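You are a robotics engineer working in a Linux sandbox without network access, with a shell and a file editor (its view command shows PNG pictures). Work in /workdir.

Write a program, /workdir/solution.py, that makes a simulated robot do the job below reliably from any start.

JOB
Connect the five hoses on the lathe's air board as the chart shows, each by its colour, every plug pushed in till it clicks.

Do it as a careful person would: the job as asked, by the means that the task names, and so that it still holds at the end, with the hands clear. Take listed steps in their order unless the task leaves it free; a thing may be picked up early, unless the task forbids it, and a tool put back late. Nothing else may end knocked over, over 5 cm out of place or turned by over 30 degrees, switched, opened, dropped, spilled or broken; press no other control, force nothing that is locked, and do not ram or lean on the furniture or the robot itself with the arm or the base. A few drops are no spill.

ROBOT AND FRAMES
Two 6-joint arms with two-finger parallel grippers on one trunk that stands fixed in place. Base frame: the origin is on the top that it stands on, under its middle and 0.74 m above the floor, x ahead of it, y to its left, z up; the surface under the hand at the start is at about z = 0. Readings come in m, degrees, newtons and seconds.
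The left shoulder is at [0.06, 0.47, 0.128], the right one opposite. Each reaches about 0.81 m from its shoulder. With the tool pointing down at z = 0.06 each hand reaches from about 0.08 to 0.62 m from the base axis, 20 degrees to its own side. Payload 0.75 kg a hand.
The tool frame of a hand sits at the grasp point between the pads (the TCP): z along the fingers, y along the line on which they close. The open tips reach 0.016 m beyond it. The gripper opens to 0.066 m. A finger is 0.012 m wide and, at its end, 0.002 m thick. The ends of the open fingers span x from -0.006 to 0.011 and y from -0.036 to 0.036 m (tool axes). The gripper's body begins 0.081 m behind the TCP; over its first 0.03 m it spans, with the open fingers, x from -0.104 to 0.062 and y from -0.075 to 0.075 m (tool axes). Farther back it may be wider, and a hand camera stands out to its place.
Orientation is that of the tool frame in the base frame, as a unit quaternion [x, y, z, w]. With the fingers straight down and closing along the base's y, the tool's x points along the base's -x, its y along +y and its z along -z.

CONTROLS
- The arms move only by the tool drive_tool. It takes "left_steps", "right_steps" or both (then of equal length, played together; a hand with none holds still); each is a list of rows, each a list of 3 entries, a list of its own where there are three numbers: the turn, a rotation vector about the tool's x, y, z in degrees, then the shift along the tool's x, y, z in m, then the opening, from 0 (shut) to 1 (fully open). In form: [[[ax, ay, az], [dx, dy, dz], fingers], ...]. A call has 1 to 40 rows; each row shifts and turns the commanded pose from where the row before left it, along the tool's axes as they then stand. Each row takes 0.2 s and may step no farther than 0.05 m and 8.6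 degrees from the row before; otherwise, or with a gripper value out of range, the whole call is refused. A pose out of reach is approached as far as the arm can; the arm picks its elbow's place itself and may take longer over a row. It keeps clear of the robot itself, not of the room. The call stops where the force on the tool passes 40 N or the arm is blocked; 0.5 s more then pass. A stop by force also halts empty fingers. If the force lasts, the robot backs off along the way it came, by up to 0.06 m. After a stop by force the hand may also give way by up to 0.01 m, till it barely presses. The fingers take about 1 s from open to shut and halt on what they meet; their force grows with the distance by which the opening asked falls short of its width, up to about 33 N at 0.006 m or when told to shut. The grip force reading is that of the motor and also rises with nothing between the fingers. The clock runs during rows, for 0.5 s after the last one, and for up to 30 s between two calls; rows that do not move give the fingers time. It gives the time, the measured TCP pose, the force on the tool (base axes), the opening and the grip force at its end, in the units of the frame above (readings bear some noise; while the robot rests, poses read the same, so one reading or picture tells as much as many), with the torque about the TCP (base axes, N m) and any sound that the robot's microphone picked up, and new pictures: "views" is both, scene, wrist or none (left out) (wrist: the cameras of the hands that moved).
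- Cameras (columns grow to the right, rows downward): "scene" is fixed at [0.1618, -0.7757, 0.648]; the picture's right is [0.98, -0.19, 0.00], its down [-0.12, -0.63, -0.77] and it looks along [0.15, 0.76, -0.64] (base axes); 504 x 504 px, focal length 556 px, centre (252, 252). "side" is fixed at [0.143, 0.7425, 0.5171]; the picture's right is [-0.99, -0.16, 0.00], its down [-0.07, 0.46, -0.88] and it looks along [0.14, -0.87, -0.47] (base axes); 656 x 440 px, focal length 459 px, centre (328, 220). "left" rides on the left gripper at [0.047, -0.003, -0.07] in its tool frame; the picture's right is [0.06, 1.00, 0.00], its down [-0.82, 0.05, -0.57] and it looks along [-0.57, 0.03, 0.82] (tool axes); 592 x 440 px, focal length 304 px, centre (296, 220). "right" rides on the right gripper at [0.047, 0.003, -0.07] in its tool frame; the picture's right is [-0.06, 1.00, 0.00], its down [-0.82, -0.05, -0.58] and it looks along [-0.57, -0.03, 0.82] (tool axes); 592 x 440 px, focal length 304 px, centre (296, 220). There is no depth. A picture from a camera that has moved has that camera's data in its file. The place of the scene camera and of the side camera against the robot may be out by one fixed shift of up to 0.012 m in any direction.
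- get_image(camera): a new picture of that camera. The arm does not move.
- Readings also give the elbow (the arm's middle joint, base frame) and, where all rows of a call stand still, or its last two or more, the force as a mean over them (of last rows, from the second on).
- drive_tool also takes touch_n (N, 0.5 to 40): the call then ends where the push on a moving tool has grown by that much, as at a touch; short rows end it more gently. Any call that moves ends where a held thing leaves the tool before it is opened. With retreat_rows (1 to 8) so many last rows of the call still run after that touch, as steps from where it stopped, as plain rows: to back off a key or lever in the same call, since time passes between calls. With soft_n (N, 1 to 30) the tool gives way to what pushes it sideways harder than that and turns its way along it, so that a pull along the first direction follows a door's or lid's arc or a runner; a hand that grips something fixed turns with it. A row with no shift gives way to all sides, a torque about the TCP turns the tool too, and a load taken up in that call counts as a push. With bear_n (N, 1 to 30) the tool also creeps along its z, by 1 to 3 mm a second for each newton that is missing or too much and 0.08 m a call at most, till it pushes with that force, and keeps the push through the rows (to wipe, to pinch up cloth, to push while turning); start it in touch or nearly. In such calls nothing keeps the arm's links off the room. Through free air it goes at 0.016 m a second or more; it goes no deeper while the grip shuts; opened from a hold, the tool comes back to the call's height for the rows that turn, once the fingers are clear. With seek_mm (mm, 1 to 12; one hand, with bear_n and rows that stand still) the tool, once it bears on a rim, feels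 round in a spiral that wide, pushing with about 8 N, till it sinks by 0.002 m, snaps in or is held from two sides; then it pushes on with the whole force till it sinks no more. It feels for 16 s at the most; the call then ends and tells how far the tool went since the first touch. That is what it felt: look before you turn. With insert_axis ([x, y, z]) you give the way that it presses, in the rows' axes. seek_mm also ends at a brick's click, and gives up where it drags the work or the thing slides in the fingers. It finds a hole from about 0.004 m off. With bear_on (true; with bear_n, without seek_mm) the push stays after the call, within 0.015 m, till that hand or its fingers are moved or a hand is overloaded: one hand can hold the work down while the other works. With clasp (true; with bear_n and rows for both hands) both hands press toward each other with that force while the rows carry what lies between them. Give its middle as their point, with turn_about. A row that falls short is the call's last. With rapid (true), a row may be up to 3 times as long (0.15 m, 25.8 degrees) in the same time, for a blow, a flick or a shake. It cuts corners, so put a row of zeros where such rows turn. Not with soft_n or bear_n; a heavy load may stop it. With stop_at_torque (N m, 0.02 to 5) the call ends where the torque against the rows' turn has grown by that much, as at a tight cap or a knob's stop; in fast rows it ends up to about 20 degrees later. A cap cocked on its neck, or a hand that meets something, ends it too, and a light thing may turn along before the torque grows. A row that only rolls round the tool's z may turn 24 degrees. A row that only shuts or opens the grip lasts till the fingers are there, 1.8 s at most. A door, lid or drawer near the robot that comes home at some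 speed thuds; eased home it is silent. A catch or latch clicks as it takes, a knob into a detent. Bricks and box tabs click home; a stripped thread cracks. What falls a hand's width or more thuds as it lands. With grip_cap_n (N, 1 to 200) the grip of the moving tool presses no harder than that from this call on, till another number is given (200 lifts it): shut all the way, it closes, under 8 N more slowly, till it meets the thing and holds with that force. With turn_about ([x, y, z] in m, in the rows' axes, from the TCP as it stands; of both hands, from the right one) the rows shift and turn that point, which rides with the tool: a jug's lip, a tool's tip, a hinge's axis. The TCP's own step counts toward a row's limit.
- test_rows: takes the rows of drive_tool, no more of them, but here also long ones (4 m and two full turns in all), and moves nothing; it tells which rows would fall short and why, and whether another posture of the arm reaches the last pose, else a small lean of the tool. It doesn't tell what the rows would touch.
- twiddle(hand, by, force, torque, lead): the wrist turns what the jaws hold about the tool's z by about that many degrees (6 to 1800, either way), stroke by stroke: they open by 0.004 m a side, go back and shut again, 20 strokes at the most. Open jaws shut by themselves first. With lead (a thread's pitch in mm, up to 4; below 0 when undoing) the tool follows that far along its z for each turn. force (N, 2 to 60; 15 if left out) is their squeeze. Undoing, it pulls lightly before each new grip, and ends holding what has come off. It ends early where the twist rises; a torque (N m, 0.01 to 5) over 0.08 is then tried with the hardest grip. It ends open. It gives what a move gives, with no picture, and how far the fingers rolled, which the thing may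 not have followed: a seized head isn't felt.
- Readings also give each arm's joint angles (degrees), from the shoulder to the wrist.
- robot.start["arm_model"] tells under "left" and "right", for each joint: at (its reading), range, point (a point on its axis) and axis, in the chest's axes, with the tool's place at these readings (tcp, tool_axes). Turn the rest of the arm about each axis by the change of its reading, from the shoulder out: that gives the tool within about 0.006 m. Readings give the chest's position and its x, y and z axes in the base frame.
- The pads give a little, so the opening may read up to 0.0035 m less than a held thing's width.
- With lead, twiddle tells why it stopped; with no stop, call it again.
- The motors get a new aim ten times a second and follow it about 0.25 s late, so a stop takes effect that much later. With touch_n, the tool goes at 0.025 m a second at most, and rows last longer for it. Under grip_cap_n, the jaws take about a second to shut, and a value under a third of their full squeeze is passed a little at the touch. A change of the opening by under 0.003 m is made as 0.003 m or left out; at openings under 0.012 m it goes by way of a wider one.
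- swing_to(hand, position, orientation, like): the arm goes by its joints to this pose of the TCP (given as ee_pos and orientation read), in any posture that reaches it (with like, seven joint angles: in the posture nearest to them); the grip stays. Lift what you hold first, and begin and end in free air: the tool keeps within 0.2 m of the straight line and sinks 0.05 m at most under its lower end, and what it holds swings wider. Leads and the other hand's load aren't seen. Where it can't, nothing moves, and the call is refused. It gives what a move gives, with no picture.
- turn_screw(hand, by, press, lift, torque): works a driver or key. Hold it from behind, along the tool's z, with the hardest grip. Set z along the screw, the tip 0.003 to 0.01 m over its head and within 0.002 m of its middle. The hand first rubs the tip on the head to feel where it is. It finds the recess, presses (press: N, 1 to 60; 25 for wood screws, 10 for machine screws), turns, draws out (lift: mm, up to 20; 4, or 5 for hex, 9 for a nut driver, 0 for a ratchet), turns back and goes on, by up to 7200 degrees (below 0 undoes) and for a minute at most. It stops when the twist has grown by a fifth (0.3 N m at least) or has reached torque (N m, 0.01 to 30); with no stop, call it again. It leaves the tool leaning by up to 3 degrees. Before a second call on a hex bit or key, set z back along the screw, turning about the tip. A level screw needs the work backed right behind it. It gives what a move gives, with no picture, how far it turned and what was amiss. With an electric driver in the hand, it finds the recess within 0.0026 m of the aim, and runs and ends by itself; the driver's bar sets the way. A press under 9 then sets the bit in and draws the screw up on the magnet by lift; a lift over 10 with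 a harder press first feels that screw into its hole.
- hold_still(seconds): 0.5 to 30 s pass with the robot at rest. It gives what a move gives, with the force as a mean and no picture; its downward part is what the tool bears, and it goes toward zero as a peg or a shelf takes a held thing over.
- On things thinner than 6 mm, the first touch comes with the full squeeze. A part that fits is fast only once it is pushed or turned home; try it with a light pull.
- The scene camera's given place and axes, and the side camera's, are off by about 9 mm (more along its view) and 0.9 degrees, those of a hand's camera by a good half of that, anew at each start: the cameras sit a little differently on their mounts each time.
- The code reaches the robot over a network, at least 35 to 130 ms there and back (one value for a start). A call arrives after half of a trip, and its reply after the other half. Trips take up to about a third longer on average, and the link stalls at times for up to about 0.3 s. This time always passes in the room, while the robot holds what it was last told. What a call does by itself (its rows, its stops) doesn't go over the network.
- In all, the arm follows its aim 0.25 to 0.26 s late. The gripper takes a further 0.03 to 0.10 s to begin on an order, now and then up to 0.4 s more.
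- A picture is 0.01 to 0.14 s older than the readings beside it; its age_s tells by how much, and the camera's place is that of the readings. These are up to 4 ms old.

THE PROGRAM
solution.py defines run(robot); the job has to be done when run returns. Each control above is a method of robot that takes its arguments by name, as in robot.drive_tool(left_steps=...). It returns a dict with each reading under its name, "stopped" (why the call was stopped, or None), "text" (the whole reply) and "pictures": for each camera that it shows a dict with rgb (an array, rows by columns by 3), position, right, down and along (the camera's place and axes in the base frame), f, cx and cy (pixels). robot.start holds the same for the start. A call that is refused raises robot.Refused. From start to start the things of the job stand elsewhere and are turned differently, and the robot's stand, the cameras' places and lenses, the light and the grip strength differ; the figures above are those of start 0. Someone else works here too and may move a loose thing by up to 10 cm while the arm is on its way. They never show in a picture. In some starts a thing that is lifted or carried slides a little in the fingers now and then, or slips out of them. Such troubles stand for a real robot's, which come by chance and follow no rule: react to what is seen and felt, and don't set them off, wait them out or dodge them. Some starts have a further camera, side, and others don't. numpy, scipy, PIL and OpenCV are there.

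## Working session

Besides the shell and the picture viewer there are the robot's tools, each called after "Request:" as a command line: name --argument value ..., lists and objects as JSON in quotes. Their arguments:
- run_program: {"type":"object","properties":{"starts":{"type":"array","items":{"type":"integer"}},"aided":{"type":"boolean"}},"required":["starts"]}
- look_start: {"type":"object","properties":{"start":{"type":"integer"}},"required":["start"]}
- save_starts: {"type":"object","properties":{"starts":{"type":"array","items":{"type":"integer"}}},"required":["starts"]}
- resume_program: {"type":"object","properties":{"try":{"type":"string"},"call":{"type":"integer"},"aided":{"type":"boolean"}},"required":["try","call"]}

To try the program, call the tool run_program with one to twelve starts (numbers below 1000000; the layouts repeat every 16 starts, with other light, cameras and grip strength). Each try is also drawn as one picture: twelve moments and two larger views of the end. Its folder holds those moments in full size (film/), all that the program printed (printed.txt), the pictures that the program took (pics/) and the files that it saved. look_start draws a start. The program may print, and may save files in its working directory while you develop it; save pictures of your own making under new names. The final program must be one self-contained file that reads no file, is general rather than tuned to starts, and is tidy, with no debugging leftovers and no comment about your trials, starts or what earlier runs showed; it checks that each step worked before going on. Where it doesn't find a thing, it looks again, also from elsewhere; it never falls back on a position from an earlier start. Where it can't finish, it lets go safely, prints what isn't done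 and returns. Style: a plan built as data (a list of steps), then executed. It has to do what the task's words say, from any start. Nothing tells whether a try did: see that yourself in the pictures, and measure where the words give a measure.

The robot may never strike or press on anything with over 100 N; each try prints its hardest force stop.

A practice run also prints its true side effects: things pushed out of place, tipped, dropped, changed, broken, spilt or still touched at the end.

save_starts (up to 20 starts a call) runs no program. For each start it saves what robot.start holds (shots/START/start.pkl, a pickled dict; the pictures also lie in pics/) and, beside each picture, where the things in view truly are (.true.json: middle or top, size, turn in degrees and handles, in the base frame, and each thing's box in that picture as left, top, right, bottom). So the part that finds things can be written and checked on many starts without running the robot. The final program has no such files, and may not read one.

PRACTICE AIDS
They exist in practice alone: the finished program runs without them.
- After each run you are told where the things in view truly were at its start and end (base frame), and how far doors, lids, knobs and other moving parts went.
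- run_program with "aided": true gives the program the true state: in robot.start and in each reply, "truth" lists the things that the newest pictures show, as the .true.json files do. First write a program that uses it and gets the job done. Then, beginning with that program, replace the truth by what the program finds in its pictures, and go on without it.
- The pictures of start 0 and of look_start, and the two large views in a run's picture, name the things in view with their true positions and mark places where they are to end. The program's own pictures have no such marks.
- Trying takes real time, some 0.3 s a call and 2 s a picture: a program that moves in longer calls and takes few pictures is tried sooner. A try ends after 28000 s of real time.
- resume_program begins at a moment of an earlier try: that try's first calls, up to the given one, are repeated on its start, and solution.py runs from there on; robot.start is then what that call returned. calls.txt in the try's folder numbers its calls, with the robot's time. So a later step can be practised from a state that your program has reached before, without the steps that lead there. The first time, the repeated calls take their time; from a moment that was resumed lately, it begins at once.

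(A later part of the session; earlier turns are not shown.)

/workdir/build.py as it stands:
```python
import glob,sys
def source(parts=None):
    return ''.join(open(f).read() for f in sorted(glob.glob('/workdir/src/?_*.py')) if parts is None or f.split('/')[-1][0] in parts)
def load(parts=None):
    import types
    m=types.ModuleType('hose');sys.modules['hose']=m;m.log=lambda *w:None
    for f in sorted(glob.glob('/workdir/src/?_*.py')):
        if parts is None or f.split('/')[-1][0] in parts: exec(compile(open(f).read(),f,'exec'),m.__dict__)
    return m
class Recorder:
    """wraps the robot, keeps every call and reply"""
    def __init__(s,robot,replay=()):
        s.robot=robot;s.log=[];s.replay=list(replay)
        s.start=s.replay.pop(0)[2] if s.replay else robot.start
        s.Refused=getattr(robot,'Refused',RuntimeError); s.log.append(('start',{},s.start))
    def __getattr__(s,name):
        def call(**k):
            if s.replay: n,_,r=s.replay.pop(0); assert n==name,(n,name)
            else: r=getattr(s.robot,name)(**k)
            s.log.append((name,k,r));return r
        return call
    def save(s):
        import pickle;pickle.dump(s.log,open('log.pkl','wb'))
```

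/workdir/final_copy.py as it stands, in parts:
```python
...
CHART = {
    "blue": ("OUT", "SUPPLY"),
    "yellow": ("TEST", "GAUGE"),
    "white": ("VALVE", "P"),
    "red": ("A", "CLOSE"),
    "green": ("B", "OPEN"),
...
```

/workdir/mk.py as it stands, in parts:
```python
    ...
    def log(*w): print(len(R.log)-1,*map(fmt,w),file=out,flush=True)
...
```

Request:
run_program --starts '[512000,512005,512006,512007,512010,512011,512012,512013,512015,512002,512009,512014]'

```text
start 512000: the program ran to its end; ended at 679 s after 433 calls; force stops 0; side effects: none; picture: runs/037_start512000/film.png
truly, at the start (base frame, m): blue hose middle [0.181, 0.119, 0.004]; blue hose plug middle [0.181, 0.29, 0.007], turned -127.0 degrees; blue hose plug middle [0.181, -0.052, 0.007], turned -114.0 degrees; yellow hose middle [0.293, 0.143, 0.004]; yellow hose plug middle [0.313, 0.312, 0.007], turned -128.0 degrees; yellow hose plug middle [0.273, -0.027, 0.007], turned -132.0 degrees; white hose middle [0.345, -0.07, 0.004]; white hose plug middle [0.306, 0.096, 0.007], turned -110.0 degrees; white hose plug middle [0.385, -0.237, 0.007], turned -108.0 degrees; red hose middle [0.179, -0.213, 0.004]; red hose plug middle [0.139, -0.047, 0.007], turned -115.0 degrees; red hose plug middle [0.219, -0.38, 0.007], turned -105.0 degrees; green hose middle [0.263, -0.239, 0.004]; green hose plug middle [0.233, -0.07, 0.007], turned -114.0 degrees; green hose plug middle [0.292, -0.407, 0.007], turned -112.0 degrees; hose chart middle [0.644, -0.06, 0.193], turned -90.0 degrees
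truly, at the end (base frame, m): blue hose middle [0.333, 0.156, 0.039]; blue hose plug middle [0.419, 0.075, 0.046], turned -58.0 degrees; blue hose plug middle [0.419, 0.23, 0.046], turned -39.0 degrees; yellow hose middle [0.332, 0.091, 0.035]; yellow hose plug middle [0.42, 0.15, 0.046], turned 149.0 degrees; yellow hose plug middle [0.42, 0.025, 0.046], turned 39.0 degrees; white hose middle [0.328, -0.058, 0.038]; white hose plug middle [0.419, -0.025, 0.046], turned -87.0 degrees; white hose plug middle [0.42, -0.095, 0.046], turned -86.0 degrees; red hose middle [0.332, -0.21, 0.036]; red hose plug middle [0.419, -0.28, 0.046], turned 119.0 degrees; red hose plug middle [0.42, -0.145, 0.046], turned -2.0 degrees; green hose middle [0.334, -0.27, 0.039]; green hose plug middle [0.42, -0.195, 0.046], turned 84.0 degrees; green hose plug middle [0.419, -0.35, 0.046], turned 64.0 degrees; black filter knob middle [0.1, 0.71, 0.159], turned -90.0 degrees

start 512005: the program ran to its end; ended at 800 s after 538 calls; force stops 0; side effects: none; picture: runs/037_start512005/film.png
truly, at the start (base frame, m): blue hose middle [0.126, 0.055, 0.005]; blue hose plug middle [0.068, 0.216, 0.008], turned 20.0 degrees; blue hose plug middle [0.188, -0.104, 0.008], turned -163.0 degrees; yellow hose middle [0.328, 0.215, 0.004]; yellow hose plug middle [0.373, 0.38, 0.007], turned -135.0 degrees; yellow hose plug middle [0.282, 0.051, 0.007], turned -139.0 degrees; white hose middle [0.375, 0.032, 0.004]; white hose plug middle [0.348, 0.201, 0.007], turned -124.0 degrees; white hose plug middle [0.399, -0.137, 0.007], turned -124.0 degrees; red hose middle [0.167, -0.173, 0.004]; red hose plug middle [0.188, -0.004, 0.007], turned -128.0 degrees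; red hose plug middle [0.145, -0.343, 0.007], turned -123.0 degrees; green hose middle [0.313, -0.187, 0.004]; green hose plug middle [0.362, -0.023, 0.007], turned -141.0 degrees; green hose plug middle [0.265, -0.351, 0.007], turned -134.0 degrees; black filter knob middle [0.1, 0.71, 0.159], turned -90.0 degrees
truly, at the end (base frame, m): blue hose middle [0.334, 0.153, 0.042]; blue hose plug middle [0.419, 0.075, 0.046], turned 89.0 degrees; blue hose plug middle [0.42, 0.23, 0.046], turned 90.0 degrees; yellow hose middle [0.331, 0.091, 0.037]; yellow hose plug middle [0.42, 0.025, 0.046], turned 93.0 degrees; yellow hose plug middle [0.419, 0.15, 0.046], turned -59.0 degrees; white hose middle [0.328, -0.057, 0.037]; white hose plug middle [0.42, -0.025, 0.046], turned -90.0 degrees; white hose plug middle [0.419, -0.095, 0.046], turned -88.0 degrees; red hose middle [0.332, -0.21, 0.04]; red hose plug middle [0.42, -0.28, 0.046], turned 95.0 degrees; red hose plug middle [0.419, -0.145, 0.046], turned 116.0 degrees; green hose middle [0.334, -0.27, 0.036]; green hose plug middle [0.419, -0.195, 0.046], turned 98.0 degrees; green hose plug middle [0.419, -0.35, 0.046], turned 70.0 degrees; black filter knob middle [0.1, 0.71, 0.159], turned -90.0 degrees

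start 512006: the program ran to its end; ended at 666 s after 422 calls; force stops 0; side effects: none; picture: runs/037_start512006/film.png
truly, at the start (base frame, m): blue hose middle [0.173, 0.044, 0.006]; blue hose plug middle [0.185, 0.215, 0.008], turned 175.0 degrees; blue hose plug middle [0.158, -0.126, 0.008], turned -4.0 degrees; yellow hose middle [0.3, 0.14, 0.004]; yellow hose plug middle [0.33, 0.308, 0.007], turned -131.0 degrees; yellow hose plug middle [0.271, -0.028, 0.007], turned -135.0 degrees; white hose middle [0.353, -0.06, 0.004]; white hose plug middle [0.318, 0.108, 0.007], turned -112.0 degrees; white hose plug middle [0.388, -0.227, 0.007], turned -110.0 degrees; red hose middle [0.167, -0.171, 0.004]; red hose plug middle [0.118, -0.008, 0.007], turned -125.0 degrees; red hose plug middle [0.236, -0.327, 0.007], turned -86.0 degrees; green hose middle [0.177, -0.161, 0.007]; green hose plug middle [0.204, 0.008, 0.007], turned 170.0 degrees; green hose plug middle [0.139, -0.327, 0.007], turned -13.0 degrees; hose chart middle [0.64, -0.05, 0.193], turned -89.0 degrees
truly, at the end (base frame, m): blue hose middle [0.334, 0.156, 0.038]; blue hose plug middle [0.419, 0.23, 0.046], turned 92.0 degrees; blue hose plug middle [0.419, 0.075, 0.046], turned 89.0 degrees; yellow hose middle [0.331, 0.092, 0.035]; yellow hose plug middle [0.42, 0.15, 0.046], turned 101.0 degrees; yellow hose plug middle [0.419, 0.025, 0.046], turned 72.0 degrees; white hose middle [0.328, -0.056, 0.038]; white hose plug middle [0.419, -0.095, 0.046], turned -91.0 degrees; white hose plug middle [0.419, -0.025, 0.046], turned -104.0 degrees; red hose middle [0.332, -0.21, 0.036]; red hose plug middle [0.419, -0.28, 0.046], turned 151.0 degrees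; red hose plug middle [0.419, -0.145, 0.046], turned -89.0 degrees; green hose middle [0.333, -0.271, 0.039]; green hose plug middle [0.419, -0.35, 0.046], turned 133.0 degrees; green hose plug middle [0.419, -0.195, 0.046], turned -92.0 degrees; black filter knob middle [0.1, 0.71, 0.159], turned -90.0 degrees

start 512007: the program ran to its end; ended at 720 s after 484 calls; force stops 0; side effects: none; picture: runs/037_start512007/film.png
truly, at the start (base frame, m): blue hose middle [0.373, 0.241, 0.007]; blue hose plug middle [0.318, 0.402, 0.007], turned 24.0 degrees; blue hose plug middle [0.41, 0.074, 0.007], turned -175.0 degrees; yellow hose middle [0.339, 0.224, 0.004]; yellow hose plug middle [0.401, 0.384, 0.007], turned -153.0 degrees; yellow hose plug middle [0.281, 0.063, 0.007], turned -138.0 degrees; white hose middle [0.33, -0.175, 0.004]; white hose plug middle [0.31, -0.005, 0.007], turned -117.0 degrees; white hose plug middle [0.349, -0.345, 0.007], turned -115.0 degrees; red hose middle [0.364, -0.276, 0.004]; red hose plug middle [0.371, -0.105, 0.007], turned -131.0 degrees; red hose plug middle [0.357, -0.447, 0.007], turned -121.0 degrees; green hose middle [0.284, -0.268, 0.004]; green hose plug middle [0.303, -0.098, 0.007], turned -130.0 degrees; green hose plug middle [0.266, -0.438, 0.007], turned -128.0 degrees; hose chart middle [0.641, -0.071, 0.193], turned -89.0 degrees
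truly, at the end (base frame, m): blue hose middle [0.335, 0.154, 0.037]; blue hose plug middle [0.42, 0.23, 0.046], turned -90.0 degrees; blue hose plug middle [0.419, 0.075, 0.046], turned -90.0 degrees; yellow hose middle [0.331, 0.092, 0.039]; yellow hose plug middle [0.42, 0.15, 0.046], turned 113.0 degrees; yellow hose plug middle [0.42, 0.025, 0.046], turned 52.0 degrees; white hose middle [0.328, -0.057, 0.037]; white hose plug middle [0.419, -0.025, 0.046], turned 83.0 degrees; white hose plug middle [0.42, -0.095, 0.046], turned 77.0 degrees; red hose middle [0.332, -0.21, 0.035]; red hose plug middle [0.42, -0.145, 0.046], turned 103.0 degrees; red hose plug middle [0.419, -0.28, 0.046], turned -36.0 degrees; green hose middle [0.334, -0.27, 0.038]; green hose plug middle [0.42, -0.195, 0.046], turned 94.0 degrees; green hose plug middle [0.419, -0.35, 0.046], turned 72.0 degrees; black filter knob middle [0.1, 0.71, 0.159], turned -90.0 degrees

start 512010: the program ran to its end; ended at 713 s after 479 calls; force stops 0; side effects: none; picture: runs/037_start512010/film.png
truly, at the start (base frame, m): blue hose middle [0.132, 0.081, 0.004]; blue hose plug middle [0.153, 0.25, 0.007], turned -134.0 degrees; blue hose plug middle [0.11, -0.089, 0.007], turned -121.0 degrees; yellow hose middle [0.197, 0.072, 0.005]; yellow hose plug middle [0.204, 0.243, 0.007], turned -3.0 degrees; yellow hose plug middle [0.198, -0.099, 0.008], turned 171.0 degrees; white hose middle [0.397, -0.098, 0.004]; white hose plug middle [0.4, 0.073, 0.007], turned -125.0 degrees; white hose plug middle [0.394, -0.269, 0.007], turned -123.0 degrees; red hose middle [0.168, -0.165, 0.004]; red hose plug middle [0.217, -0.001, 0.008], turned -23.0 degrees; red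 hose plug middle [0.123, -0.33, 0.007], turned 165.0 degrees; green hose middle [0.244, -0.259, 0.004]; green hose plug middle [0.3, -0.098, 0.007], turned -143.0 degrees; green hose plug middle [0.188, -0.421, 0.007], turned -141.0 degrees; g clamp middle [0.65, 0.4, 0.013], turned -105.0 degrees
truly, at the end (base frame, m): blue hose middle [0.334, 0.156, 0.039]; blue hose plug middle [0.42, 0.23, 0.046], turned 150.0 degrees; blue hose plug middle [0.42, 0.075, 0.046], turned 81.0 degrees; yellow hose middle [0.332, 0.091, 0.035]; yellow hose plug middle [0.42, 0.15, 0.046], turned -93.0 degrees; yellow hose plug middle [0.42, 0.025, 0.046], turned -87.0 degrees; white hose middle [0.329, -0.057, 0.036]; white hose plug middle [0.42, -0.025, 0.046], turned -92.0 degrees; white hose plug middle [0.42, -0.095, 0.046], turned -88.0 degrees; red hose middle [0.332, -0.209, 0.036]; red hose plug middle [0.42, -0.28, 0.046], turned -136.0 degrees; red hose plug middle [0.419, -0.145, 0.046], turned -75.0 degrees; green hose middle [0.333, -0.269, 0.039]; green hose plug middle [0.419, -0.195, 0.046], turned 88.0 degrees; green hose plug middle [0.419, -0.35, 0.046], turned 89.0 degrees; black filter knob middle [0.1, 0.71, 0.159], turned -90.0 degrees

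start 512011: the program ran to its end; ended at 664 s after 436 calls; force stops 0; side effects: none; picture: runs/037_start512011/film.png
truly, at the start (base frame, m): blue hose middle [0.204, 0.034, 0.004]; blue hose plug middle [0.251, 0.198, 0.007], turned -143.0 degrees; blue hose plug middle [0.156, -0.13, 0.007], turned -130.0 degrees; yellow hose middle [0.288, 0.156, 0.004]; yellow hose plug middle [0.269, 0.326, 0.007], turned -115.0 degrees; yellow hose plug middle [0.306, -0.014, 0.007], turned -119.0 degrees; white hose middle [0.347, -0.052, 0.004]; white hose plug middle [0.369, 0.118, 0.007], turned -131.0 degrees; white hose plug middle [0.325, -0.222, 0.007], turned -129.0 degrees; red hose middle [0.216, -0.246, 0.004]; red hose plug middle [0.251, -0.079, 0.007], turned -141.0 degrees; red hose plug middle [0.182, -0.414, 0.007], turned -131.0 degrees; green hose middle [0.383, -0.32, 0.004]; green hose plug middle [0.369, -0.149, 0.007], turned -119.0 degrees; green hose plug middle [0.398, -0.49, 0.007], turned -117.0 degrees; hose chart middle [0.644, -0.067, 0.193], turned -89.0 degrees
truly, at the end (base frame, m): blue hose middle [0.334, 0.156, 0.039]; blue hose plug middle [0.42, 0.075, 0.046], turned -90.0 degrees; blue hose plug middle [0.42, 0.23, 0.046], turned -87.0 degrees; yellow hose middle [0.331, 0.092, 0.036]; yellow hose plug middle [0.42, 0.15, 0.046], turned 141.0 degrees; yellow hose plug middle [0.419, 0.025, 0.046], turned 85.0 degrees; white hose middle [0.328, -0.057, 0.037]; white hose plug middle [0.419, -0.025, 0.046], turned -92.0 degrees; white hose plug middle [0.419, -0.095, 0.046], turned -68.0 degrees; red hose middle [0.332, -0.21, 0.038]; red hose plug middle [0.419, -0.28, 0.046], turned -106.0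 degrees; red hose plug middle [0.42, -0.145, 0.046], turned -88.0 degrees; green hose middle [0.334, -0.27, 0.035]; green hose plug middle [0.42, -0.195, 0.046], turned 98.0 degrees; green hose plug middle [0.419, -0.35, 0.046], turned 54.0 degrees; black filter knob middle [0.1, 0.71, 0.159], turned -90.0 degrees

start 512012: the program ran to its end; ended at 704 s after 442 calls; force stops 1, the hardest at 40 N; side effects: none; picture: runs/037_start512012/film.png
truly, at the start (base frame, m): blue hose middle [0.379, 0.171, 0.007]; blue hose plug middle [0.333, 0.336, 0.007], turned 21.0 degrees; blue hose plug middle [0.402, 0.002, 0.008], turned -180.0 degrees; yellow hose middle [0.348, 0.211, 0.004]; yellow hose plug middle [0.402, 0.374, 0.007], turned -138.0 degrees; yellow hose plug middle [0.292, 0.05, 0.007], turned -146.0 degrees; white hose middle [0.373, -0.081, 0.004]; white hose plug middle [0.36, 0.09, 0.007], turned -119.0 degrees; white hose plug middle [0.386, -0.252, 0.007], turned -117.0 degrees; red hose middle [0.218, -0.259, 0.004]; red hose plug middle [0.213, -0.088, 0.007], turned -128.0 degrees; red hose plug middle [0.221, -0.43, 0.007], turned -118.0 degrees; green hose middle [0.267, -0.195, 0.004]; green hose plug middle [0.254, -0.024, 0.007], turned -120.0 degrees; green hose plug middle [0.279, -0.365, 0.007], turned -117.0 degrees; hose chart middle [0.644, -0.06, 0.193], turned -90.0 degrees
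truly, at the end (base frame, m): blue hose middle [0.334, 0.154, 0.036]; blue hose plug middle [0.42, 0.23, 0.046], turned -90.0 degrees; blue hose plug middle [0.419, 0.075, 0.046], turned -90.0 degrees; yellow hose middle [0.331, 0.093, 0.038]; yellow hose plug middle [0.419, 0.15, 0.046], turned 146.0 degrees; yellow hose plug middle [0.419, 0.025, 0.046], turned -34.0 degrees; white hose middle [0.328, -0.057, 0.036]; white hose plug middle [0.419, -0.096, 0.046], turned -89.0 degrees; white hose plug middle [0.419, -0.025, 0.046], turned -86.0 degrees; red hose middle [0.332, -0.21, 0.039]; red hose plug middle [0.42, -0.28, 0.046], turned 113.0 degrees; red hose plug middle [0.42, -0.145, 0.046], turned -90.0 degrees; green hose middle [0.334, -0.27, 0.035]; green hose plug middle [0.419, -0.195, 0.046], turned 109.0 degrees; green hose plug middle [0.419, -0.35, 0.046], turned 60.0 degrees; black filter knob middle [0.1, 0.71, 0.159], turned -90.0 degrees

start 512013: the program ran to its end; ended at 693 s after 445 calls; force stops 0; side effects: none; picture: runs/037_start512013/film.png
truly, at the start (base frame, m): blue hose middle [0.367, 0.216, 0.007]; blue hose plug middle [0.337, 0.384, 0.008], turned -172.0 degrees; blue hose plug middle [0.397, 0.048, 0.007], turned 12.0 degrees; yellow hose middle [0.231, 0.126, 0.004]; yellow hose plug middle [0.289, 0.287, 0.007], turned -141.0 degrees; yellow hose plug middle [0.173, -0.035, 0.007], turned -145.0 degrees; white hose middle [0.362, 0.019, 0.004]; white hose plug middle [0.384, 0.188, 0.007], turned -123.0 degrees; white hose plug middle [0.341, -0.151, 0.007], turned -125.0 degrees; red hose middle [0.23, -0.209, 0.004]; red hose plug middle [0.253, -0.039, 0.007], turned -137.0 degrees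; red hose plug middle [0.207, -0.378, 0.007], turned -127.0 degrees; green hose middle [0.396, -0.225, 0.004]; green hose plug middle [0.39, -0.054, 0.007], turned -121.0 degrees; green hose plug middle [0.403, -0.396, 0.007], turned -119.0 degrees; hose chart middle [0.637, -0.052, 0.193], turned -90.0 degrees
truly, at the end (base frame, m): blue hose middle [0.333, 0.152, 0.037]; blue hose plug middle [0.419, 0.23, 0.046], turned 90.0 degrees; blue hose plug middle [0.419, 0.075, 0.046], turned 90.0 degrees; yellow hose middle [0.33, 0.093, 0.039]; yellow hose plug middle [0.419, 0.025, 0.046], turned 89.0 degrees; yellow hose plug middle [0.419, 0.15, 0.046], turned 75.0 degrees; white hose middle [0.328, -0.057, 0.035]; white hose plug middle [0.419, -0.025, 0.045], turned 133.0 degrees; white hose plug middle [0.419, -0.095, 0.046], turned 7.0 degrees; red hose middle [0.332, -0.209, 0.036]; red hose plug middle [0.42, -0.145, 0.046], turned 94.0 degrees; red hose plug middle [0.42, -0.28, 0.046], turned -54.0 degrees; green hose middle [0.333, -0.269, 0.039]; green hose plug middle [0.419, -0.195, 0.046], turned 87.0 degrees; green hose plug middle [0.419, -0.35, 0.046], turned 85.0 degrees; black filter knob middle [0.1, 0.71, 0.159], turned -90.0 degrees

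start 512015: the program ran to its end; ended at 656 s after 427 calls; force stops 0; side effects: none; picture: runs/037_start512015/film.png
truly, at the start (base frame, m): blue hose middle [0.155, 0.07, 0.004]; blue hose plug middle [0.175, 0.24, 0.007], turned -134.0 degrees; blue hose plug middle [0.134, -0.1, 0.007], turned -121.0 degrees; yellow hose middle [0.204, 0.122, 0.004]; yellow hose plug middle [0.214, 0.293, 0.007], turned -124.0 degrees; yellow hose plug middle [0.195, -0.049, 0.007], turned -128.0 degrees; white hose middle [0.36, 0.003, 0.004]; white hose plug middle [0.335, 0.172, 0.007], turned -128.0 degrees; white hose plug middle [0.387, -0.166, 0.007], turned -120.0 degrees; red hose middle [0.359, -0.155, 0.006]; red hose plug middle [0.393, 0.012, 0.008], turned 72.0 degrees; red hose plug middle [0.343, -0.325, 0.007], turned -99.0 degrees; green hose middle [0.307, -0.241, 0.004]; green hose plug middle [0.289, -0.071, 0.007], turned -116.0 degrees; green hose plug middle [0.325, -0.411, 0.007], turned -114.0 degrees; hose chart middle [0.644, -0.06, 0.193], turned -90.0 degrees
truly, at the end (base frame, m): blue hose middle [0.334, 0.155, 0.035]; blue hose plug middle [0.419, 0.075, 0.046], turned 108.0 degrees; blue hose plug middle [0.419, 0.23, 0.046], turned 79.0 degrees; yellow hose middle [0.331, 0.091, 0.038]; yellow hose plug middle [0.42, 0.025, 0.046], turned -68.0 degrees; yellow hose plug middle [0.419, 0.15, 0.046], turned -69.0 degrees; white hose middle [0.328, -0.057, 0.035]; white hose plug middle [0.419, -0.095, 0.046], turned -93.0 degrees; white hose plug middle [0.419, -0.025, 0.046], turned -90.0 degrees; red hose middle [0.332, -0.21, 0.035]; red hose plug middle [0.42, -0.145, 0.046], turned 111.0 degrees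; red hose plug middle [0.42, -0.28, 0.046], turned -46.0 degrees; green hose middle [0.334, -0.27, 0.038]; green hose plug middle [0.419, -0.195, 0.046], turned 101.0 degrees; green hose plug middle [0.419, -0.35, 0.046], turned 77.0 degrees; run capacitor middle [0.45, -0.735, 0.044], turned -90.0 degrees

start 512002: the program ran to its end; ended at 732 s after 486 calls; force stops 0; side effects: none; picture: runs/037_start512002/film.png
truly, at the start (base frame, m): blue hose middle [0.063, 0.131, 0.004]; blue hose plug middle [0.045, 0.301, 0.007], turned -121.0 degrees; blue hose plug middle [0.081, -0.039, 0.007], turned -108.0 degrees; yellow hose middle [0.239, 0.151, 0.004]; yellow hose plug middle [0.228, 0.322, 0.007], turned -116.0 degrees; yellow hose plug middle [0.251, -0.02, 0.007], turned -120.0 degrees; white hose middle [0.272, -0.077, 0.004]; white hose plug middle [0.289, 0.094, 0.007], turned -134.0 degrees; white hose plug middle [0.254, -0.247, 0.007], turned -132.0 degrees; red hose middle [0.199, -0.186, 0.004]; red hose plug middle [0.201, -0.016, 0.007], turned -132.0 degrees; red hose plug middle [0.203, -0.357, 0.007], turned -161.0 degrees; green hose middle [0.204, -0.279, 0.007]; green hose plug middle [0.245, -0.114, 0.008], turned 68.0 degrees; green hose plug middle [0.185, -0.449, 0.007], turned -116.0 degrees; hose chart middle [0.544, -0.06, 0.193], turned -90.0 degrees
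truly, at the end (base frame, m): blue hose middle [0.233, 0.156, 0.039]; blue hose plug middle [0.319, 0.23, 0.046], turned -99.0 degrees; blue hose plug middle [0.319, 0.075, 0.046], turned -97.0 degrees; yellow hose middle [0.231, 0.091, 0.035]; yellow hose plug middle [0.319, 0.15, 0.046], turned -161.0 degrees; yellow hose plug middle [0.32, 0.025, 0.046], turned -47.0 degrees; white hose middle [0.228, -0.056, 0.037]; white hose plug middle [0.319, -0.095, 0.046], turned -89.0 degrees; white hose plug middle [0.319, -0.024, 0.046], turned -89.0 degrees; red hose middle [0.232, -0.209, 0.035]; red hose plug middle [0.319, -0.28, 0.046], turned -110.0 degrees; red hose plug middle [0.319, -0.145, 0.046], turned -92.0 degrees; green hose middle [0.234, -0.269, 0.038]; green hose plug middle [0.319, -0.35, 0.046], turned -113.0 degrees; green hose plug middle [0.32, -0.195, 0.046], turned -52.0 degrees; g clamp middle [0.55, 0.4, 0.013], turned -105.0 degrees

start 512009: the program ran to its end; ended at 682 s after 457 calls; force stops 0; side effects: none; picture: runs/037_start512009/film.png
truly, at the start (base frame, m): blue hose middle [0.22, 0.229, 0.004]; blue hose plug middle [0.267, 0.393, 0.007], turned -143.0 degrees; blue hose plug middle [0.173, 0.064, 0.007], turned -130.0 degrees; yellow hose middle [0.306, 0.183, 0.004]; yellow hose plug middle [0.367, 0.343, 0.007], turned -143.0 degrees; yellow hose plug middle [0.244, 0.024, 0.007], turned -142.0 degrees; white hose middle [0.312, -0.072, 0.005]; white hose plug middle [0.354, 0.093, 0.008], turned -4.0 degrees; white hose plug middle [0.278, -0.24, 0.008], turned 160.0 degrees; red hose middle [0.19, -0.271, 0.004]; red hose plug middle [0.195, -0.1, 0.007], turned -130.0 degrees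; green hose middle [0.248, -0.223, 0.004]; green hose plug middle [0.256, -0.052, 0.007], turned -131.0 degrees; green hose plug middle [0.241, -0.394, 0.007], turned -123.0 degrees; hose chart middle [0.594, -0.06, 0.193], turned -90.0 degrees
truly, at the end (base frame, m): blue hose middle [0.284, 0.156, 0.039]; blue hose plug middle [0.369, 0.075, 0.046], turned 115.0 degrees; blue hose plug middle [0.369, 0.23, 0.046], turned 82.0 degrees; yellow hose middle [0.281, 0.091, 0.035]; yellow hose plug middle [0.369, 0.025, 0.046], turned -121.0 degrees; yellow hose plug middle [0.369, 0.15, 0.046], turned 77.0 degrees; white hose middle [0.278, -0.063, 0.041]; white hose plug middle [0.369, -0.025, 0.046], turned -84.0 degrees; white hose plug middle [0.369, -0.095, 0.046], turned -90.0 degrees; red hose middle [0.281, -0.21, 0.038]; red hose plug middle [0.368, -0.28, 0.046], turned -107.0 degrees; red hose plug middle [0.369, -0.145, 0.046], turned 24.0 degrees; green hose middle [0.284, -0.27, 0.035]; green hose plug middle [0.37, -0.195, 0.046], turned 92.0 degrees; green hose plug middle [0.369, -0.35, 0.046], turned 6.0 degrees; run capacitor middle [0.4, -0.735, 0.044], turned -90.0 degrees

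start 512014: the program ran to its end; ended at 721 s after 459 calls; force stops 0; side effects: none; picture: runs/037_start512014/film.png
truly, at the start (base frame, m): blue hose middle [0.127, 0.06, 0.004]; blue hose plug middle [0.069, 0.221, 0.007], turned -107.0 degrees; blue hose plug middle [0.184, -0.101, 0.007], turned -95.0 degrees; yellow hose middle [0.397, 0.142, 0.005]; yellow hose plug middle [0.407, 0.312, 0.007], turned 174.0 degrees; yellow hose plug middle [0.396, -0.029, 0.007], turned 2.0 degrees; white hose middle [0.376, -0.039, 0.004]; white hose plug middle [0.364, 0.131, 0.007], turned -125.0 degrees; white hose plug middle [0.391, -0.209, 0.007], turned -74.0 degrees; red hose middle [0.243, -0.274, 0.004]; red hose plug middle [0.242, -0.103, 0.007], turned -129.0 degrees; red hose plug middle [0.244, -0.445, 0.007], turned -119.0 degrees; green hose middle [0.375, -0.279, 0.01]; green hose plug middle [0.42, -0.115, 0.008], turned -14.0 degrees; green hose plug middle [0.335, -0.445, 0.007], turned 166.0 degrees; hose chart middle [0.644, -0.06, 0.193], turned -90.0 degrees
truly, at the end (base frame, m): blue hose middle [0.333, 0.151, 0.044]; blue hose plug middle [0.419, 0.075, 0.046], turned -92.0 degrees; blue hose plug middle [0.42, 0.23, 0.046], turned -92.0 degrees; yellow hose middle [0.33, 0.092, 0.037]; yellow hose plug middle [0.419, 0.151, 0.046], turned -116.0 degrees; yellow hose plug middle [0.419, 0.025, 0.046], turned -90.0 degrees; white hose middle [0.328, -0.057, 0.036]; white hose plug middle [0.419, -0.095, 0.046], turned -91.0 degrees; white hose plug middle [0.419, -0.025, 0.046], turned -88.0 degrees; red hose middle [0.332, -0.21, 0.038]; red hose plug middle [0.419, -0.28, 0.046], turned -139.0 degrees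; red hose plug middle [0.42, -0.145, 0.046], turned -85.0 degrees; green hose middle [0.335, -0.27, 0.035]; green hose plug middle [0.42, -0.195, 0.046], turned 93.0 degrees; green hose plug middle [0.419, -0.35, 0.046], turned 66.0 degrees; run capacitor middle [0.45, -0.735, 0.044], turned -90.0 degrees
```

```bash
cd /workdir && python3 st6.py 037; grep -H -E "SETBACK|STOP|stretch|Traceback" runs/037_*/o.txt | cut -c1-200; cat runs/037_*/printed.txt; for d in runs/037_*; do echo $d $(grep -c " task " $d/o.txt) shift:$(grep -c "shift" $d/o.txt) rim:$(grep -c " rim " $d/o.txt) regrip:$(grep -c regrip $d/o.txt) shoulder:$(grep -c " shoulder " $d/o.txt) noclick:$(grep -c "fed False" $d/o.txt); done
```

```text
037_start512000 
037_start512002 P1:g165>(81,-114)
037_start512005 CLOSE1:b39>(145,-114)
037_start512006 
037_start512007 
037_start512009 P1:r55>(137,-109)
037_start512010 
037_start512011 
037_start512012 P1:r29>(184,-89)
037_start512013 
037_start512014 TEST1:b31>(103,227)
037_start512015 
246 [(25, 5), (50, 2), (75, 1), (100, 1), (150, 1)]
runs/037_start512012/o.txt:261 STOP
runs/037_start512000 10 shift:0 rim:0 regrip:0 shoulder:0 noclick:0
runs/037_start512002 10 shift:0 rim:0 regrip:0 shoulder:2 noclick:2
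runs/037_start512005 10 shift:0 rim:6 regrip:0 shoulder:0 noclick:0
runs/037_start512006 10 shift:0 rim:0 regrip:0 shoulder:0 noclick:0
runs/037_start512007 10 shift:0 rim:3 regrip:0 shoulder:0 noclick:0
runs/037_start512009 10 shift:0 rim:1 regrip:0 shoulder:0 noclick:0
runs/037_start512010 10 shift:0 rim:0 regrip:0 shoulder:1 noclick:1
runs/037_start512011 10 shift:0 rim:0 regrip:0 shoulder:0 noclick:0
runs/037_start512012 10 shift:0 rim:0 regrip:0 shoulder:0 noclick:0
runs/037_start512013 11 shift:1 rim:0 regrip:0 shoulder:0 noclick:0
runs/037_start512014 11 shift:1 rim:1 regrip:0 shoulder:0 noclick:0
runs/037_start512015 10 shift:0 rim:0 regrip:0 shoulder:0 noclick:0
```

```bash
cd /workdir && grep -E " depth | fed " runs/037_start512009/o.txt | cut -c1-140; echo; grep -E " task | fed |regrip|shoulder|rim" runs/037_start512005/o.txt | cut -c1-140
```

```text
45 fed True (-23.6 -0.9 -1.4) (12.4 -1.1 0.5)
49 depth P 0.0112 0.65
87 fed True (-28.0 -6.3 -4.0) (11.3 -0.3 -0.2)
91 depth VALVE 0.0107 0.49
130 fed True (-24.3 -0.9 0.6) (12.0 -0.7 -0.8)
134 depth OPEN 0.0112 0.60
187 fed True (-26.0 1.1 -2.7) (12.5 -0.7 0.2)
191 depth B 0.0129 0.56
232 fed True (-25.5 3.2 1.2) (12.8 -0.1 -0.2)
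236 depth TEST 0.0129 0.58
275 fed True (-30.4 7.2 -3.0) (11.7 -0.2 0.2)
279 depth GAUGE 0.0126 0.58
319 fed True (-24.2 3.0 -1.1) (13.1 0.3 -0.3)
323 depth OUT 0.0120 0.62
358 fed True (-21.5 3.3 -0.3) (11.2 -0.0 0.4)
362 depth SUPPLY 0.0112 0.64
401 fed True (-25.8 -1.5 -1.4) (11.5 -0.5 0.3)
405 depth CLOSE 0.0112 0.56
441 fed True (-23.9 -2.8 -1.4) (11.2 -0.7 -0.1)
445 depth A 0.0129 0.56
447 depth OUT 0.0119 0.62
448 depth TEST 0.0110 0.56
449 depth SUPPLY 0.0111 0.64
450 depth GAUGE 0.0113 0.56
452 depth VALVE 0.0108 0.49
453 depth P 0.0110 0.65
454 depth B 0.0126 0.57
455 depth CLOSE 0.0110 0.55
456 depth OPEN 0.0114 0.59

9 task right P (394.6 -126.6 6.8) 20.00 28.00 0.0000 -1.73 7.50 
33 rim 0.0004 (0.4 0.0 0.1)
47 rim 0.0006 (0.6 1.3 -0.3)
61 rim 0.0003 (0.3 -1.3 -0.1)
76 rim 0.0005 (0.5 0.0 1.1)
90 rim 0.0006 (0.6 0.0 -1.6)
104 rim 0.0003 (0.3 0.0 -0.1)
134 fed True (-19.9 3.5 2.4) (12.3 -1.4 0.9)
150 task right VALVE (75.1 -103.6 6.4) 20.00 0.0000 0.0000 -29.90 None 
188 fed True (-30.8 0.8 -1.0) (13.0 -0.9 -0.1)
196 task right OPEN (260.5 -344.3 6.7) 20.00 0.0000 0.0000 0.56 -22.50 
232 fed True (-30.1 -0.9 0.4) (10.5 -0.8 0.4)
240 task right B (87.8 -261.0 6.1) 20.00 0.0000 0.0000 -30.00 None 
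273 fed True (-22.0 -0.4 -0.3) (11.4 -0.4 0.3)
281 task left TEST (276.5 58.0 7.8) 20.00 0.0000 0.0000 0.25 -15.00 
313 fed True (-25.3 4.0 -1.0) (10.6 0.6 0.6)
321 task left GAUGE (78.0 190.3 7.5) 20.00 0.0000 0.0000 -28.97 None 
354 fed True (-27.8 7.6 -0.7) (12.2 0.4 0.1)
362 task right CLOSE (181.0 -1.3 7.5) 20.00 0.0000 0.0000 2.44 -15.00 
397 fed True (-28.7 -2.1 -1.5) (12.5 -0.9 0.0)
405 task right A (81.1 -233.2 7.0) 20.00 0.0000 0.0000 -30.00 None 
439 fed True (-27.3 -0.6 -2.1) (11.4 -0.9 0.5)
447 task left OUT (143.8 -114.0 7.0) 20.00 0.0000 0.0000 2.74 7.50 
482 fed True (-28.2 1.5 -2.9) (11.2 0.8 0.6)
490 task left SUPPLY (79.1 206.4 7.1) 20.00 0.0000 0.0000 -29.48 None 
523 fed True (-25.7 1.1 0.6) (11.4 1.2 0.5)
```

```bash
cd /workdir && grep -vE " feed | bench " runs/037_start512005/o.txt | sed -n 1,32p | cut -c1-150; echo; grep -B7 -A4 "STOP" runs/037_start512012/o.txt | cut -c1-120; echo; grep -E " task | bench |noclick|fed False|shoulder| depth " runs/037_start512002/o.txt | cut -c1-420 | head -24
```

```text
9 task right P (394.6 -126.6 6.8) 20.00 28.00 0.0000 -1.73 7.50 
10 hover 0.0035 (394.5 -130.1 6.3) (115.6 -993.1 -17.6) 0.75 0.0300
11 close (393.9 -128.9 8.0) (136.9 -990.6 -2.3) 0.66
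13 down (-1.2 -0.7 2.7) (-1.0 5.2 13.4)
18 held (-1.1 -0.2 16.7) (-937.8 -4.0 347.1) 0.62 0.0133 [CLOSE P]
19 held (-1.7 -0.2 17.9) (-940.3 -3.7 340.3) 0.62 0.0133 [P]
19 align 0.0018
33 rim 0.0004 (0.4 0.0 0.1)
47 rim 0.0006 (0.6 1.3 -0.3)
61 rim 0.0003 (0.3 -1.3 -0.1)
76 rim 0.0005 (0.5 0.0 1.1)
90 rim 0.0006 (0.6 0.0 -1.6)
104 rim 0.0003 (0.3 0.0 -0.1)
106 held (-1.1 -0.3 19.6) (-921.2 2.2 389.2) 0.59 0.0131 [P]
106 align 0.0035
107 held (-0.7 -0.4 18.8) (-918.7 6.1 394.9) 0.59 0.0131 [P]
107 align 0.0077
108 held (-0.8 -0.4 19.1) (-919.2 5.3 393.8) 0.59 0.0131 [P]
108 align 0.0012
134 fed True (-19.9 3.5 2.4) (12.3 -1.4 0.9)
138 depth P 0.0127 0.62
150 task right VALVE (75.1 -103.6 6.4) 20.00 0.0000 0.0000 -29.90 None 
151 hover 0.0039 (72.5 -103.2 4.4) (-998.7 -51.7 -0.1) 0.72 0.0300
152 close (74.8 -102.7 8.9) (-996.8 -65.5 -46.8) 0.64
153 close (76.8 -102.8 10.3) (-995.0 -60.3 -79.1) 0.66
155 down (-0.1 -0.1 -0.8) (0.7 1.5 4.7)
158 held (-2.9 -0.0 12.0) (-929.9 27.8 366.6) 0.51 0.0136 [B]
159 held (-3.0 -0.1 12.3) (-922.8 20.2 384.8) 0.50 0.0136 [VALVE]
159 align 0.0023
188 fed True (-30.8 0.8 -1.0) (13.0 -0.9 -0.1)
192 depth VALVE 0.0114 0.44
196 task right OPEN (260.5 -344.3 6.7) 20.00 0.0000 0.0000 0.56 -22.50 

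254 feed 16.87 (-28.9 11.6 1.3) (8.2 0.2 0.1) 0.0137
255 feed 18.37 (-23.8 -0.2 3.7) (8.8 0.6 -0.1) 0.0137
256 feed 21.01 (-30.5 8.4 -1.1) (8.9 0.6 -0.1) 0.0137
257 feed 23.66 (-27.4 -0.8 1.7) (9.0 0.6 -0.1) 0.0137
258 feed 24.23 (-34.4 8.2 -2.3) (10.0 0.8 -0.2) 0.0137
259 feed 26.88 (-31.0 -1.2 1.2) (10.1 0.8 -0.3) 0.0137
260 feed 29.06 (-35.5 4.3 -0.1) (10.4 0.8 -0.3) 0.0137
261 STOP
261 fed True (-40.2 8.9 -1.0) (11.1 0.4 -0.3)
265 depth GAUGE 0.0126 0.54
268 bench [[red (184.3 -91.3 6.3) 90 0.76 0.0300] [red (221.4 -426.3 6.8) -77 0.73 0.0300] [green (277.7 -364.6 6.7) -83
269 task right OPEN (277.7 -364.6 6.7) 20.00 0.0000 0.0000 1.14 -22.50 

8 bench [[white (290.8 91.7 6.9) 84 0.77 0.0300] [red (199.3 -15.8 7.6) 84 0.75 0.0300] [white (254.9 -243.1 7.7) -97 0.74 0.0300] [red (203.9 -353.5 7.0) -90 0.73 0.0089] [blue (78.7 -34.5 7.2) -84 0.71 0.0300] [yellow (251.7 -14.5 8.3) -85 0.71 0.0178] [yellow (227.0 319.7 7.5) 93 0.70 0.0300] [blue (42.1 299.0 6.6) 96 0.69 0.0300] [green (186.5 -445.8 7.3) -90 0.67 0.0300] [green (244.8 -114.3 6.6) 72 0.64 0.0218]
9 task right CLOSE (199.3 -15.8 7.6) 20.00 0.0000 0.0000 -2.24 -15.00 
47 depth CLOSE 0.0112 0.55
50 bench [[white (287.0 92.5 7.1) 84 0.77 0.0300] [white (253.9 -241.7 7.1) -97 0.76 0.0258] [yellow (248.7 -14.5 7.7) -85 0.72 0.0208] [red (-8.4 -208.6 6.5) 163 0.71 0.0300] [blue (41.8 299.1 6.6) 95 0.69 0.0300] [yellow (223.7 321.2 6.9) 93 0.69 0.0300] [blue (79.4 -35.1 7.0) -83 0.68 0.0300] [green (187.9 -442.9 7.2) -102 0.67 0.0300] [green (246.6 -109.6 5.9) 83 0.65 0.0184]]
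51 task right A (-8.4 -208.6 6.5) 20.00 0.0000 0.0000 -30.00 None 
88 depth A 0.0131 0.60
91 bench [[white (287.2 92.4 7.0) 84 0.77 0.0300] [white (253.4 -241.4 7.5) -95 0.73 0.0257] [yellow (248.6 -14.3 7.9) -86 0.72 0.0209] [blue (79.7 -35.7 7.0) -83 0.71 0.0300] [yellow (223.6 320.9 7.5) 93 0.70 0.0300] [blue (41.8 299.2 6.5) 96 0.69 0.0300] [green (187.8 -443.2 7.0) -102 0.68 0.0300] [green (246.0 -109.6 6.4) 82 0.63 0.0189]]
92 task right P (287.2 92.4 7.0) 20.00 -28.00 0.0000 -1.01 15.00 
138 depth P 0.0111 0.61
141 bench [[blue (79.1 -35.3 7.0) -84 0.72 0.0300] [yellow (248.8 -14.4 7.5) -86 0.71 0.0300] [yellow (223.4 320.8 7.9) 93 0.70 0.0300] [white (-14.9 -150.3 5.1) -162 0.69 0.0300] [blue (41.5 298.9 6.8) 95 0.69 0.0300] [green (195.3 -431.8 7.0) -66 0.66 0.0300] [green (81.2 -113.7 6.3) 106 0.52 0.0006]]
142 task right VALVE (-14.9 -150.3 5.1) 20.00 0.0000 0.0000 -30.00 None 
179 fed False (-34.1 -3.1 0.4) (8.2 0.9 1.5)
184 depth VALVE 0.0107 0.48
189 shoulder [15]
206 depth VALVE 0.0106 0.50
209 bench [[blue (79.0 -35.2 6.8) -83 0.71 0.0300] [yellow (248.3 -12.5 8.5) -86 0.69 0.0300] [yellow (223.0 321.2 7.6) 94 0.69 0.0300] [blue (41.6 299.2 6.6) 95 0.69 0.0300] [green (195.3 -432.2 6.6) -66 0.67 0.0300] [green (81.1 -113.3 5.9) 105 0.63 0.0300]]
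210 task left TEST (223.0 321.2 7.6) 20.00 0.0000 0.0000 -0.0633 -7.50 
246 depth TEST 0.0100 0.56
249 bench [[yellow (-17.7 185.1 8.0) 173 0.71 0.0300] [blue (78.8 -35.5 7.1) -83 0.69 0.0300] [blue (40.9 299.2 6.0) 95 0.69 0.0300] [green (194.8 -431.5 7.6) -66 0.66 0.0300] [green (81.2 -113.7 6.1) 105 0.62 0.0300]]
250 task left GAUGE (-17.7 185.1 8.0) 20.00 0.0000 0.0000 -30.00 None 
283 depth GAUGE 0.0130 0.58
286 bench [[blue (79.0 -34.6 6.6) -84 0.69 0.0300] [blue (41.5 299.3 6.3) 95 0.69 0.0300] [green (195.2 -432.2 6.7) -67 0.66 0.0300] [green (81.7 -113.6 6.6) 106 0.63 0.0300]]
287 task left OUT (41.5 299.3 6.3) 20.00 -10.00 0.0000 2.81 7.50 
325 depth OUT 0.0114 0.62
```

```bash
cd /workdir && cp -r src src_037 && cat > x13.py <<'EOF'
_rk=ranked_tasks
def ranked_tasks(bench,arms,plugged,history):
    ts=_rk(bench,arms,plugged,history)
    done={t.colour for t in history if t.by_hose}
    first=[t for t in ts if t.by_hose and t.colour not in done]
    log('fetchable',{c:sum(t.colour==c for t in ts if t.by_hose) for c in CHART})
    return first+[t for t in ts if t not in first]
EOF
python3 mk.py x13.py
```

```text
(no output)
```

Request:
run_program --starts '[33,35,36,40]' --aided true

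```text
start 33: the program ran to its end; ended at 1034 s after 529 calls; force stops 0; side effects: none; picture: runs/038_start33/film.png
truly, at the start (base frame, m): blue hose middle [0.194, 0.101, 0.004]; blue hose plug middle [0.213, 0.271, 0.007], turned -125.0 degrees; blue hose plug middle [0.167, -0.068, 0.007], turned -126.0 degrees; yellow hose middle [0.233, 0.165, 0.006]; yellow hose plug middle [0.285, 0.328, 0.007], turned -131.0 degrees; yellow hose plug middle [0.157, 0.013, 0.008], turned 61.0 degrees; white hose middle [0.35, -0.12, 0.012]; white hose plug middle [0.392, 0.041, 0.008], turned 175.0 degrees; white hose plug middle [0.254, -0.256, 0.008], turned -43.0 degrees; red hose middle [0.308, -0.189, 0.004]; red hose plug middle [0.31, -0.018, 0.007], turned -130.0 degrees; red hose plug middle [0.306, -0.36, 0.007], turned -120.0 degrees; green hose middle [0.343, -0.307, 0.005]; green hose plug middle [0.351, -0.137, 0.007], turned 177.0 degrees; green hose plug middle [0.329, -0.478, 0.007], turned -6.0 degrees; hose chart middle [0.644, -0.06, 0.193], turned -90.0 degrees
truly, at the end (base frame, m): blue hose middle [0.334, 0.156, 0.035]; blue hose plug middle [0.419, 0.075, 0.046], turned 106.0 degrees; blue hose plug middle [0.42, 0.23, 0.046], turned 70.0 degrees; yellow hose middle [0.33, 0.092, 0.037]; yellow hose plug middle [0.419, 0.025, 0.046], turned -168.0 degrees; yellow hose plug middle [0.419, 0.15, 0.046], turned -72.0 degrees; white hose middle [0.328, -0.062, 0.039]; white hose plug middle [0.419, -0.025, 0.045], turned -89.0 degrees; white hose plug middle [0.419, -0.095, 0.046], turned -89.0 degrees; red hose middle [0.332, -0.21, 0.036]; red hose plug middle [0.419, -0.145, 0.046], turned 92.0 degrees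; red hose plug middle [0.419, -0.28, 0.046], turned 67.0 degrees; green hose middle [0.334, -0.27, 0.04]; green hose plug middle [0.42, -0.35, 0.046], turned 94.0 degrees; green hose plug middle [0.419, -0.195, 0.046], turned -94.0 degrees; black filter knob middle [0.1, 0.71, 0.159], turned -90.0 degrees
Setback at port VALVE: the white hose is no longer where it was seen.
Setback at port TEST: the yellow hose is no longer where it was seen.

start 35: the program ran to its end; ended at 1027 s after 529 calls; force stops 0; side effects: none; picture: runs/038_start35/film.png
truly, at the start (base frame, m): blue hose middle [0.201, 0.141, 0.004]; blue hose plug middle [0.238, 0.308, 0.007], turned -140.0 degrees; blue hose plug middle [0.162, -0.026, 0.007], turned -127.0 degrees; yellow hose middle [0.371, 0.041, 0.004]; yellow hose plug middle [0.379, 0.212, 0.007], turned -123.0 degrees; yellow hose plug middle [0.364, -0.13, 0.007], turned -127.0 degrees; white hose middle [0.315, -0.05, 0.004]; white hose plug middle [0.327, 0.121, 0.007], turned -128.0 degrees; white hose plug middle [0.302, -0.22, 0.007], turned -126.0 degrees; red hose middle [0.227, -0.269, 0.004]; red hose plug middle [0.234, -0.098, 0.007], turned -131.0 degrees; red hose plug middle [0.22, -0.44, 0.007], turned -121.0 degrees; green hose middle [0.306, -0.319, 0.004]; green hose plug middle [0.274, -0.151, 0.007], turned -113.0 degrees; green hose plug middle [0.337, -0.487, 0.007], turned -111.0 degrees; hose chart middle [0.644, -0.06, 0.193], turned -90.0 degrees
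truly, at the end (base frame, m): blue hose middle [0.334, 0.156, 0.039]; blue hose plug middle [0.42, 0.23, 0.046], turned 110.0 degrees; blue hose plug middle [0.419, 0.075, 0.046], turned 70.0 degrees; yellow hose middle [0.332, 0.091, 0.035]; yellow hose plug middle [0.419, 0.15, 0.046], turned -93.0 degrees; yellow hose plug middle [0.42, 0.025, 0.046], turned -89.0 degrees; white hose middle [0.328, -0.057, 0.037]; white hose plug middle [0.419, -0.025, 0.046], turned 87.0 degrees; white hose plug middle [0.42, -0.095, 0.046], turned 30.0 degrees; red hose middle [0.332, -0.21, 0.038]; red hose plug middle [0.42, -0.28, 0.046], turned -101.0 degrees; red hose plug middle [0.419, -0.145, 0.046], turned -83.0 degrees; green hose middle [0.334, -0.27, 0.035]; green hose plug middle [0.419, -0.195, 0.046], turned 104.0 degrees; green hose plug middle [0.419, -0.35, 0.046], turned -14.0 degrees; teal bowl guard middle [0.1, 0.71, 0.108], turned -90.0 degrees
Setback at port TEST: the yellow hose is no longer where it was seen.

start 36: the program ran to its end; ended at 941 s after 522 calls; force stops 0; side effects: none; picture: runs/038_start36/film.png
truly, at the start (base frame, m): blue hose middle [0.354, 0.082, 0.004]; blue hose plug middle [0.339, 0.253, 0.007], turned -129.0 degrees; blue hose plug middle [0.369, -0.088, 0.007], turned -120.0 degrees; yellow hose middle [0.19, 0.034, 0.004]; yellow hose plug middle [0.194, 0.205, 0.007], turned -126.0 degrees; yellow hose plug middle [0.188, -0.137, 0.007], turned -119.0 degrees; white hose middle [0.381, -0.081, 0.004]; white hose plug middle [0.367, 0.089, 0.007], turned -118.0 degrees; white hose plug middle [0.394, -0.252, 0.007], turned -116.0 degrees; red hose middle [0.24, -0.208, 0.004];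 red hose plug middle [0.274, -0.041, 0.007], turned -151.0 degrees; red hose plug middle [0.224, -0.378, 0.007], turned -103.0 degrees; green hose middle [0.313, -0.222, 0.004]; green hose plug middle [0.302, -0.051, 0.007], turned -119.0 degrees; green hose plug middle [0.324, -0.393, 0.007], turned -117.0 degrees; hose chart middle [0.643, -0.056, 0.193], turned -90.0 degrees
truly, at the end (base frame, m): blue hose middle [0.334, 0.156, 0.039]; blue hose plug middle [0.419, 0.23, 0.046], turned 98.0 degrees; blue hose plug middle [0.419, 0.075, 0.046], turned 94.0 degrees; yellow hose middle [0.33, 0.091, 0.035]; yellow hose plug middle [0.419, 0.025, 0.046], turned -98.0 degrees; yellow hose plug middle [0.419, 0.15, 0.046], turned -75.0 degrees; white hose middle [0.328, -0.057, 0.037]; white hose plug middle [0.42, -0.095, 0.046], turned -90.0 degrees; white hose plug middle [0.419, -0.025, 0.046], turned -89.0 degrees; red hose middle [0.332, -0.21, 0.036]; red hose plug middle [0.42, -0.145, 0.046], turned 90.0 degrees; red hose plug middle [0.419, -0.28, 0.046], turned 89.0 degrees; green hose middle [0.334, -0.27, 0.04]; green hose plug middle [0.419, -0.195, 0.046], turned 83.0 degrees; green hose plug middle [0.419, -0.35, 0.046], turned 84.0 degrees; black filter knob middle [0.1, 0.71, 0.159], turned -90.0 degrees

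start 40: the program ran to its end; ended at 1049 s after 554 calls; force stops 0; side effects: none; picture: runs/038_start40/film.png
truly, at the start (base frame, m): blue hose middle [0.209, 0.19, 0.004]; blue hose plug middle [0.19, 0.36, 0.007], turned -121.0 degrees; blue hose plug middle [0.227, 0.02, 0.007], turned -108.0 degrees; yellow hose middle [0.34, 0.162, 0.004]; yellow hose plug middle [0.39, 0.325, 0.007], turned -137.0 degrees; yellow hose plug middle [0.29, -0.002, 0.007], turned -141.0 degrees; white hose middle [0.329, -0.074, 0.004]; white hose plug middle [0.347, 0.096, 0.007], turned 175.0 degrees; white hose plug middle [0.294, -0.241, 0.009], turned -13.0 degrees; red hose middle [0.23, -0.224, 0.004]; red hose plug middle [0.207, -0.055, 0.007], turned -121.0 degrees; red hose plug middle [0.252, -0.394, 0.007], turned -111.0 degrees; green hose middle [0.365, -0.285, 0.005]; green hose plug middle [0.29, -0.131, 0.008], turned 138.0 degrees; green hose plug middle [0.424, -0.445, 0.007], turned -34.0 degrees; hose chart middle [0.644, -0.06, 0.193], turned -90.0 degrees
truly, at the end (base frame, m): blue hose middle [0.334, 0.156, 0.039]; blue hose plug middle [0.419, 0.23, 0.046], turned 100.0 degrees; blue hose plug middle [0.42, 0.075, 0.046], turned 106.0 degrees; yellow hose middle [0.331, 0.091, 0.035]; yellow hose plug middle [0.419, 0.15, 0.046], turned -99.0 degrees; yellow hose plug middle [0.42, 0.025, 0.046], turned -78.0 degrees; white hose middle [0.328, -0.057, 0.036]; white hose plug middle [0.42, -0.095, 0.046], turned -90.0 degrees; white hose plug middle [0.42, -0.025, 0.046], turned -88.0 degrees; red hose middle [0.332, -0.212, 0.041]; red hose plug middle [0.419, -0.28, 0.046], turned 90.0 degrees; red hose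 plug middle [0.42, -0.145, 0.046], turned 90.0 degrees; green hose middle [0.333, -0.274, 0.044]; green hose plug middle [0.419, -0.35, 0.046], turned -89.0 degrees; green hose plug middle [0.42, -0.195, 0.046], turned -90.0 degrees; teal bowl guard middle [0.1, 0.71, 0.108], turned -90.0 degrees
```

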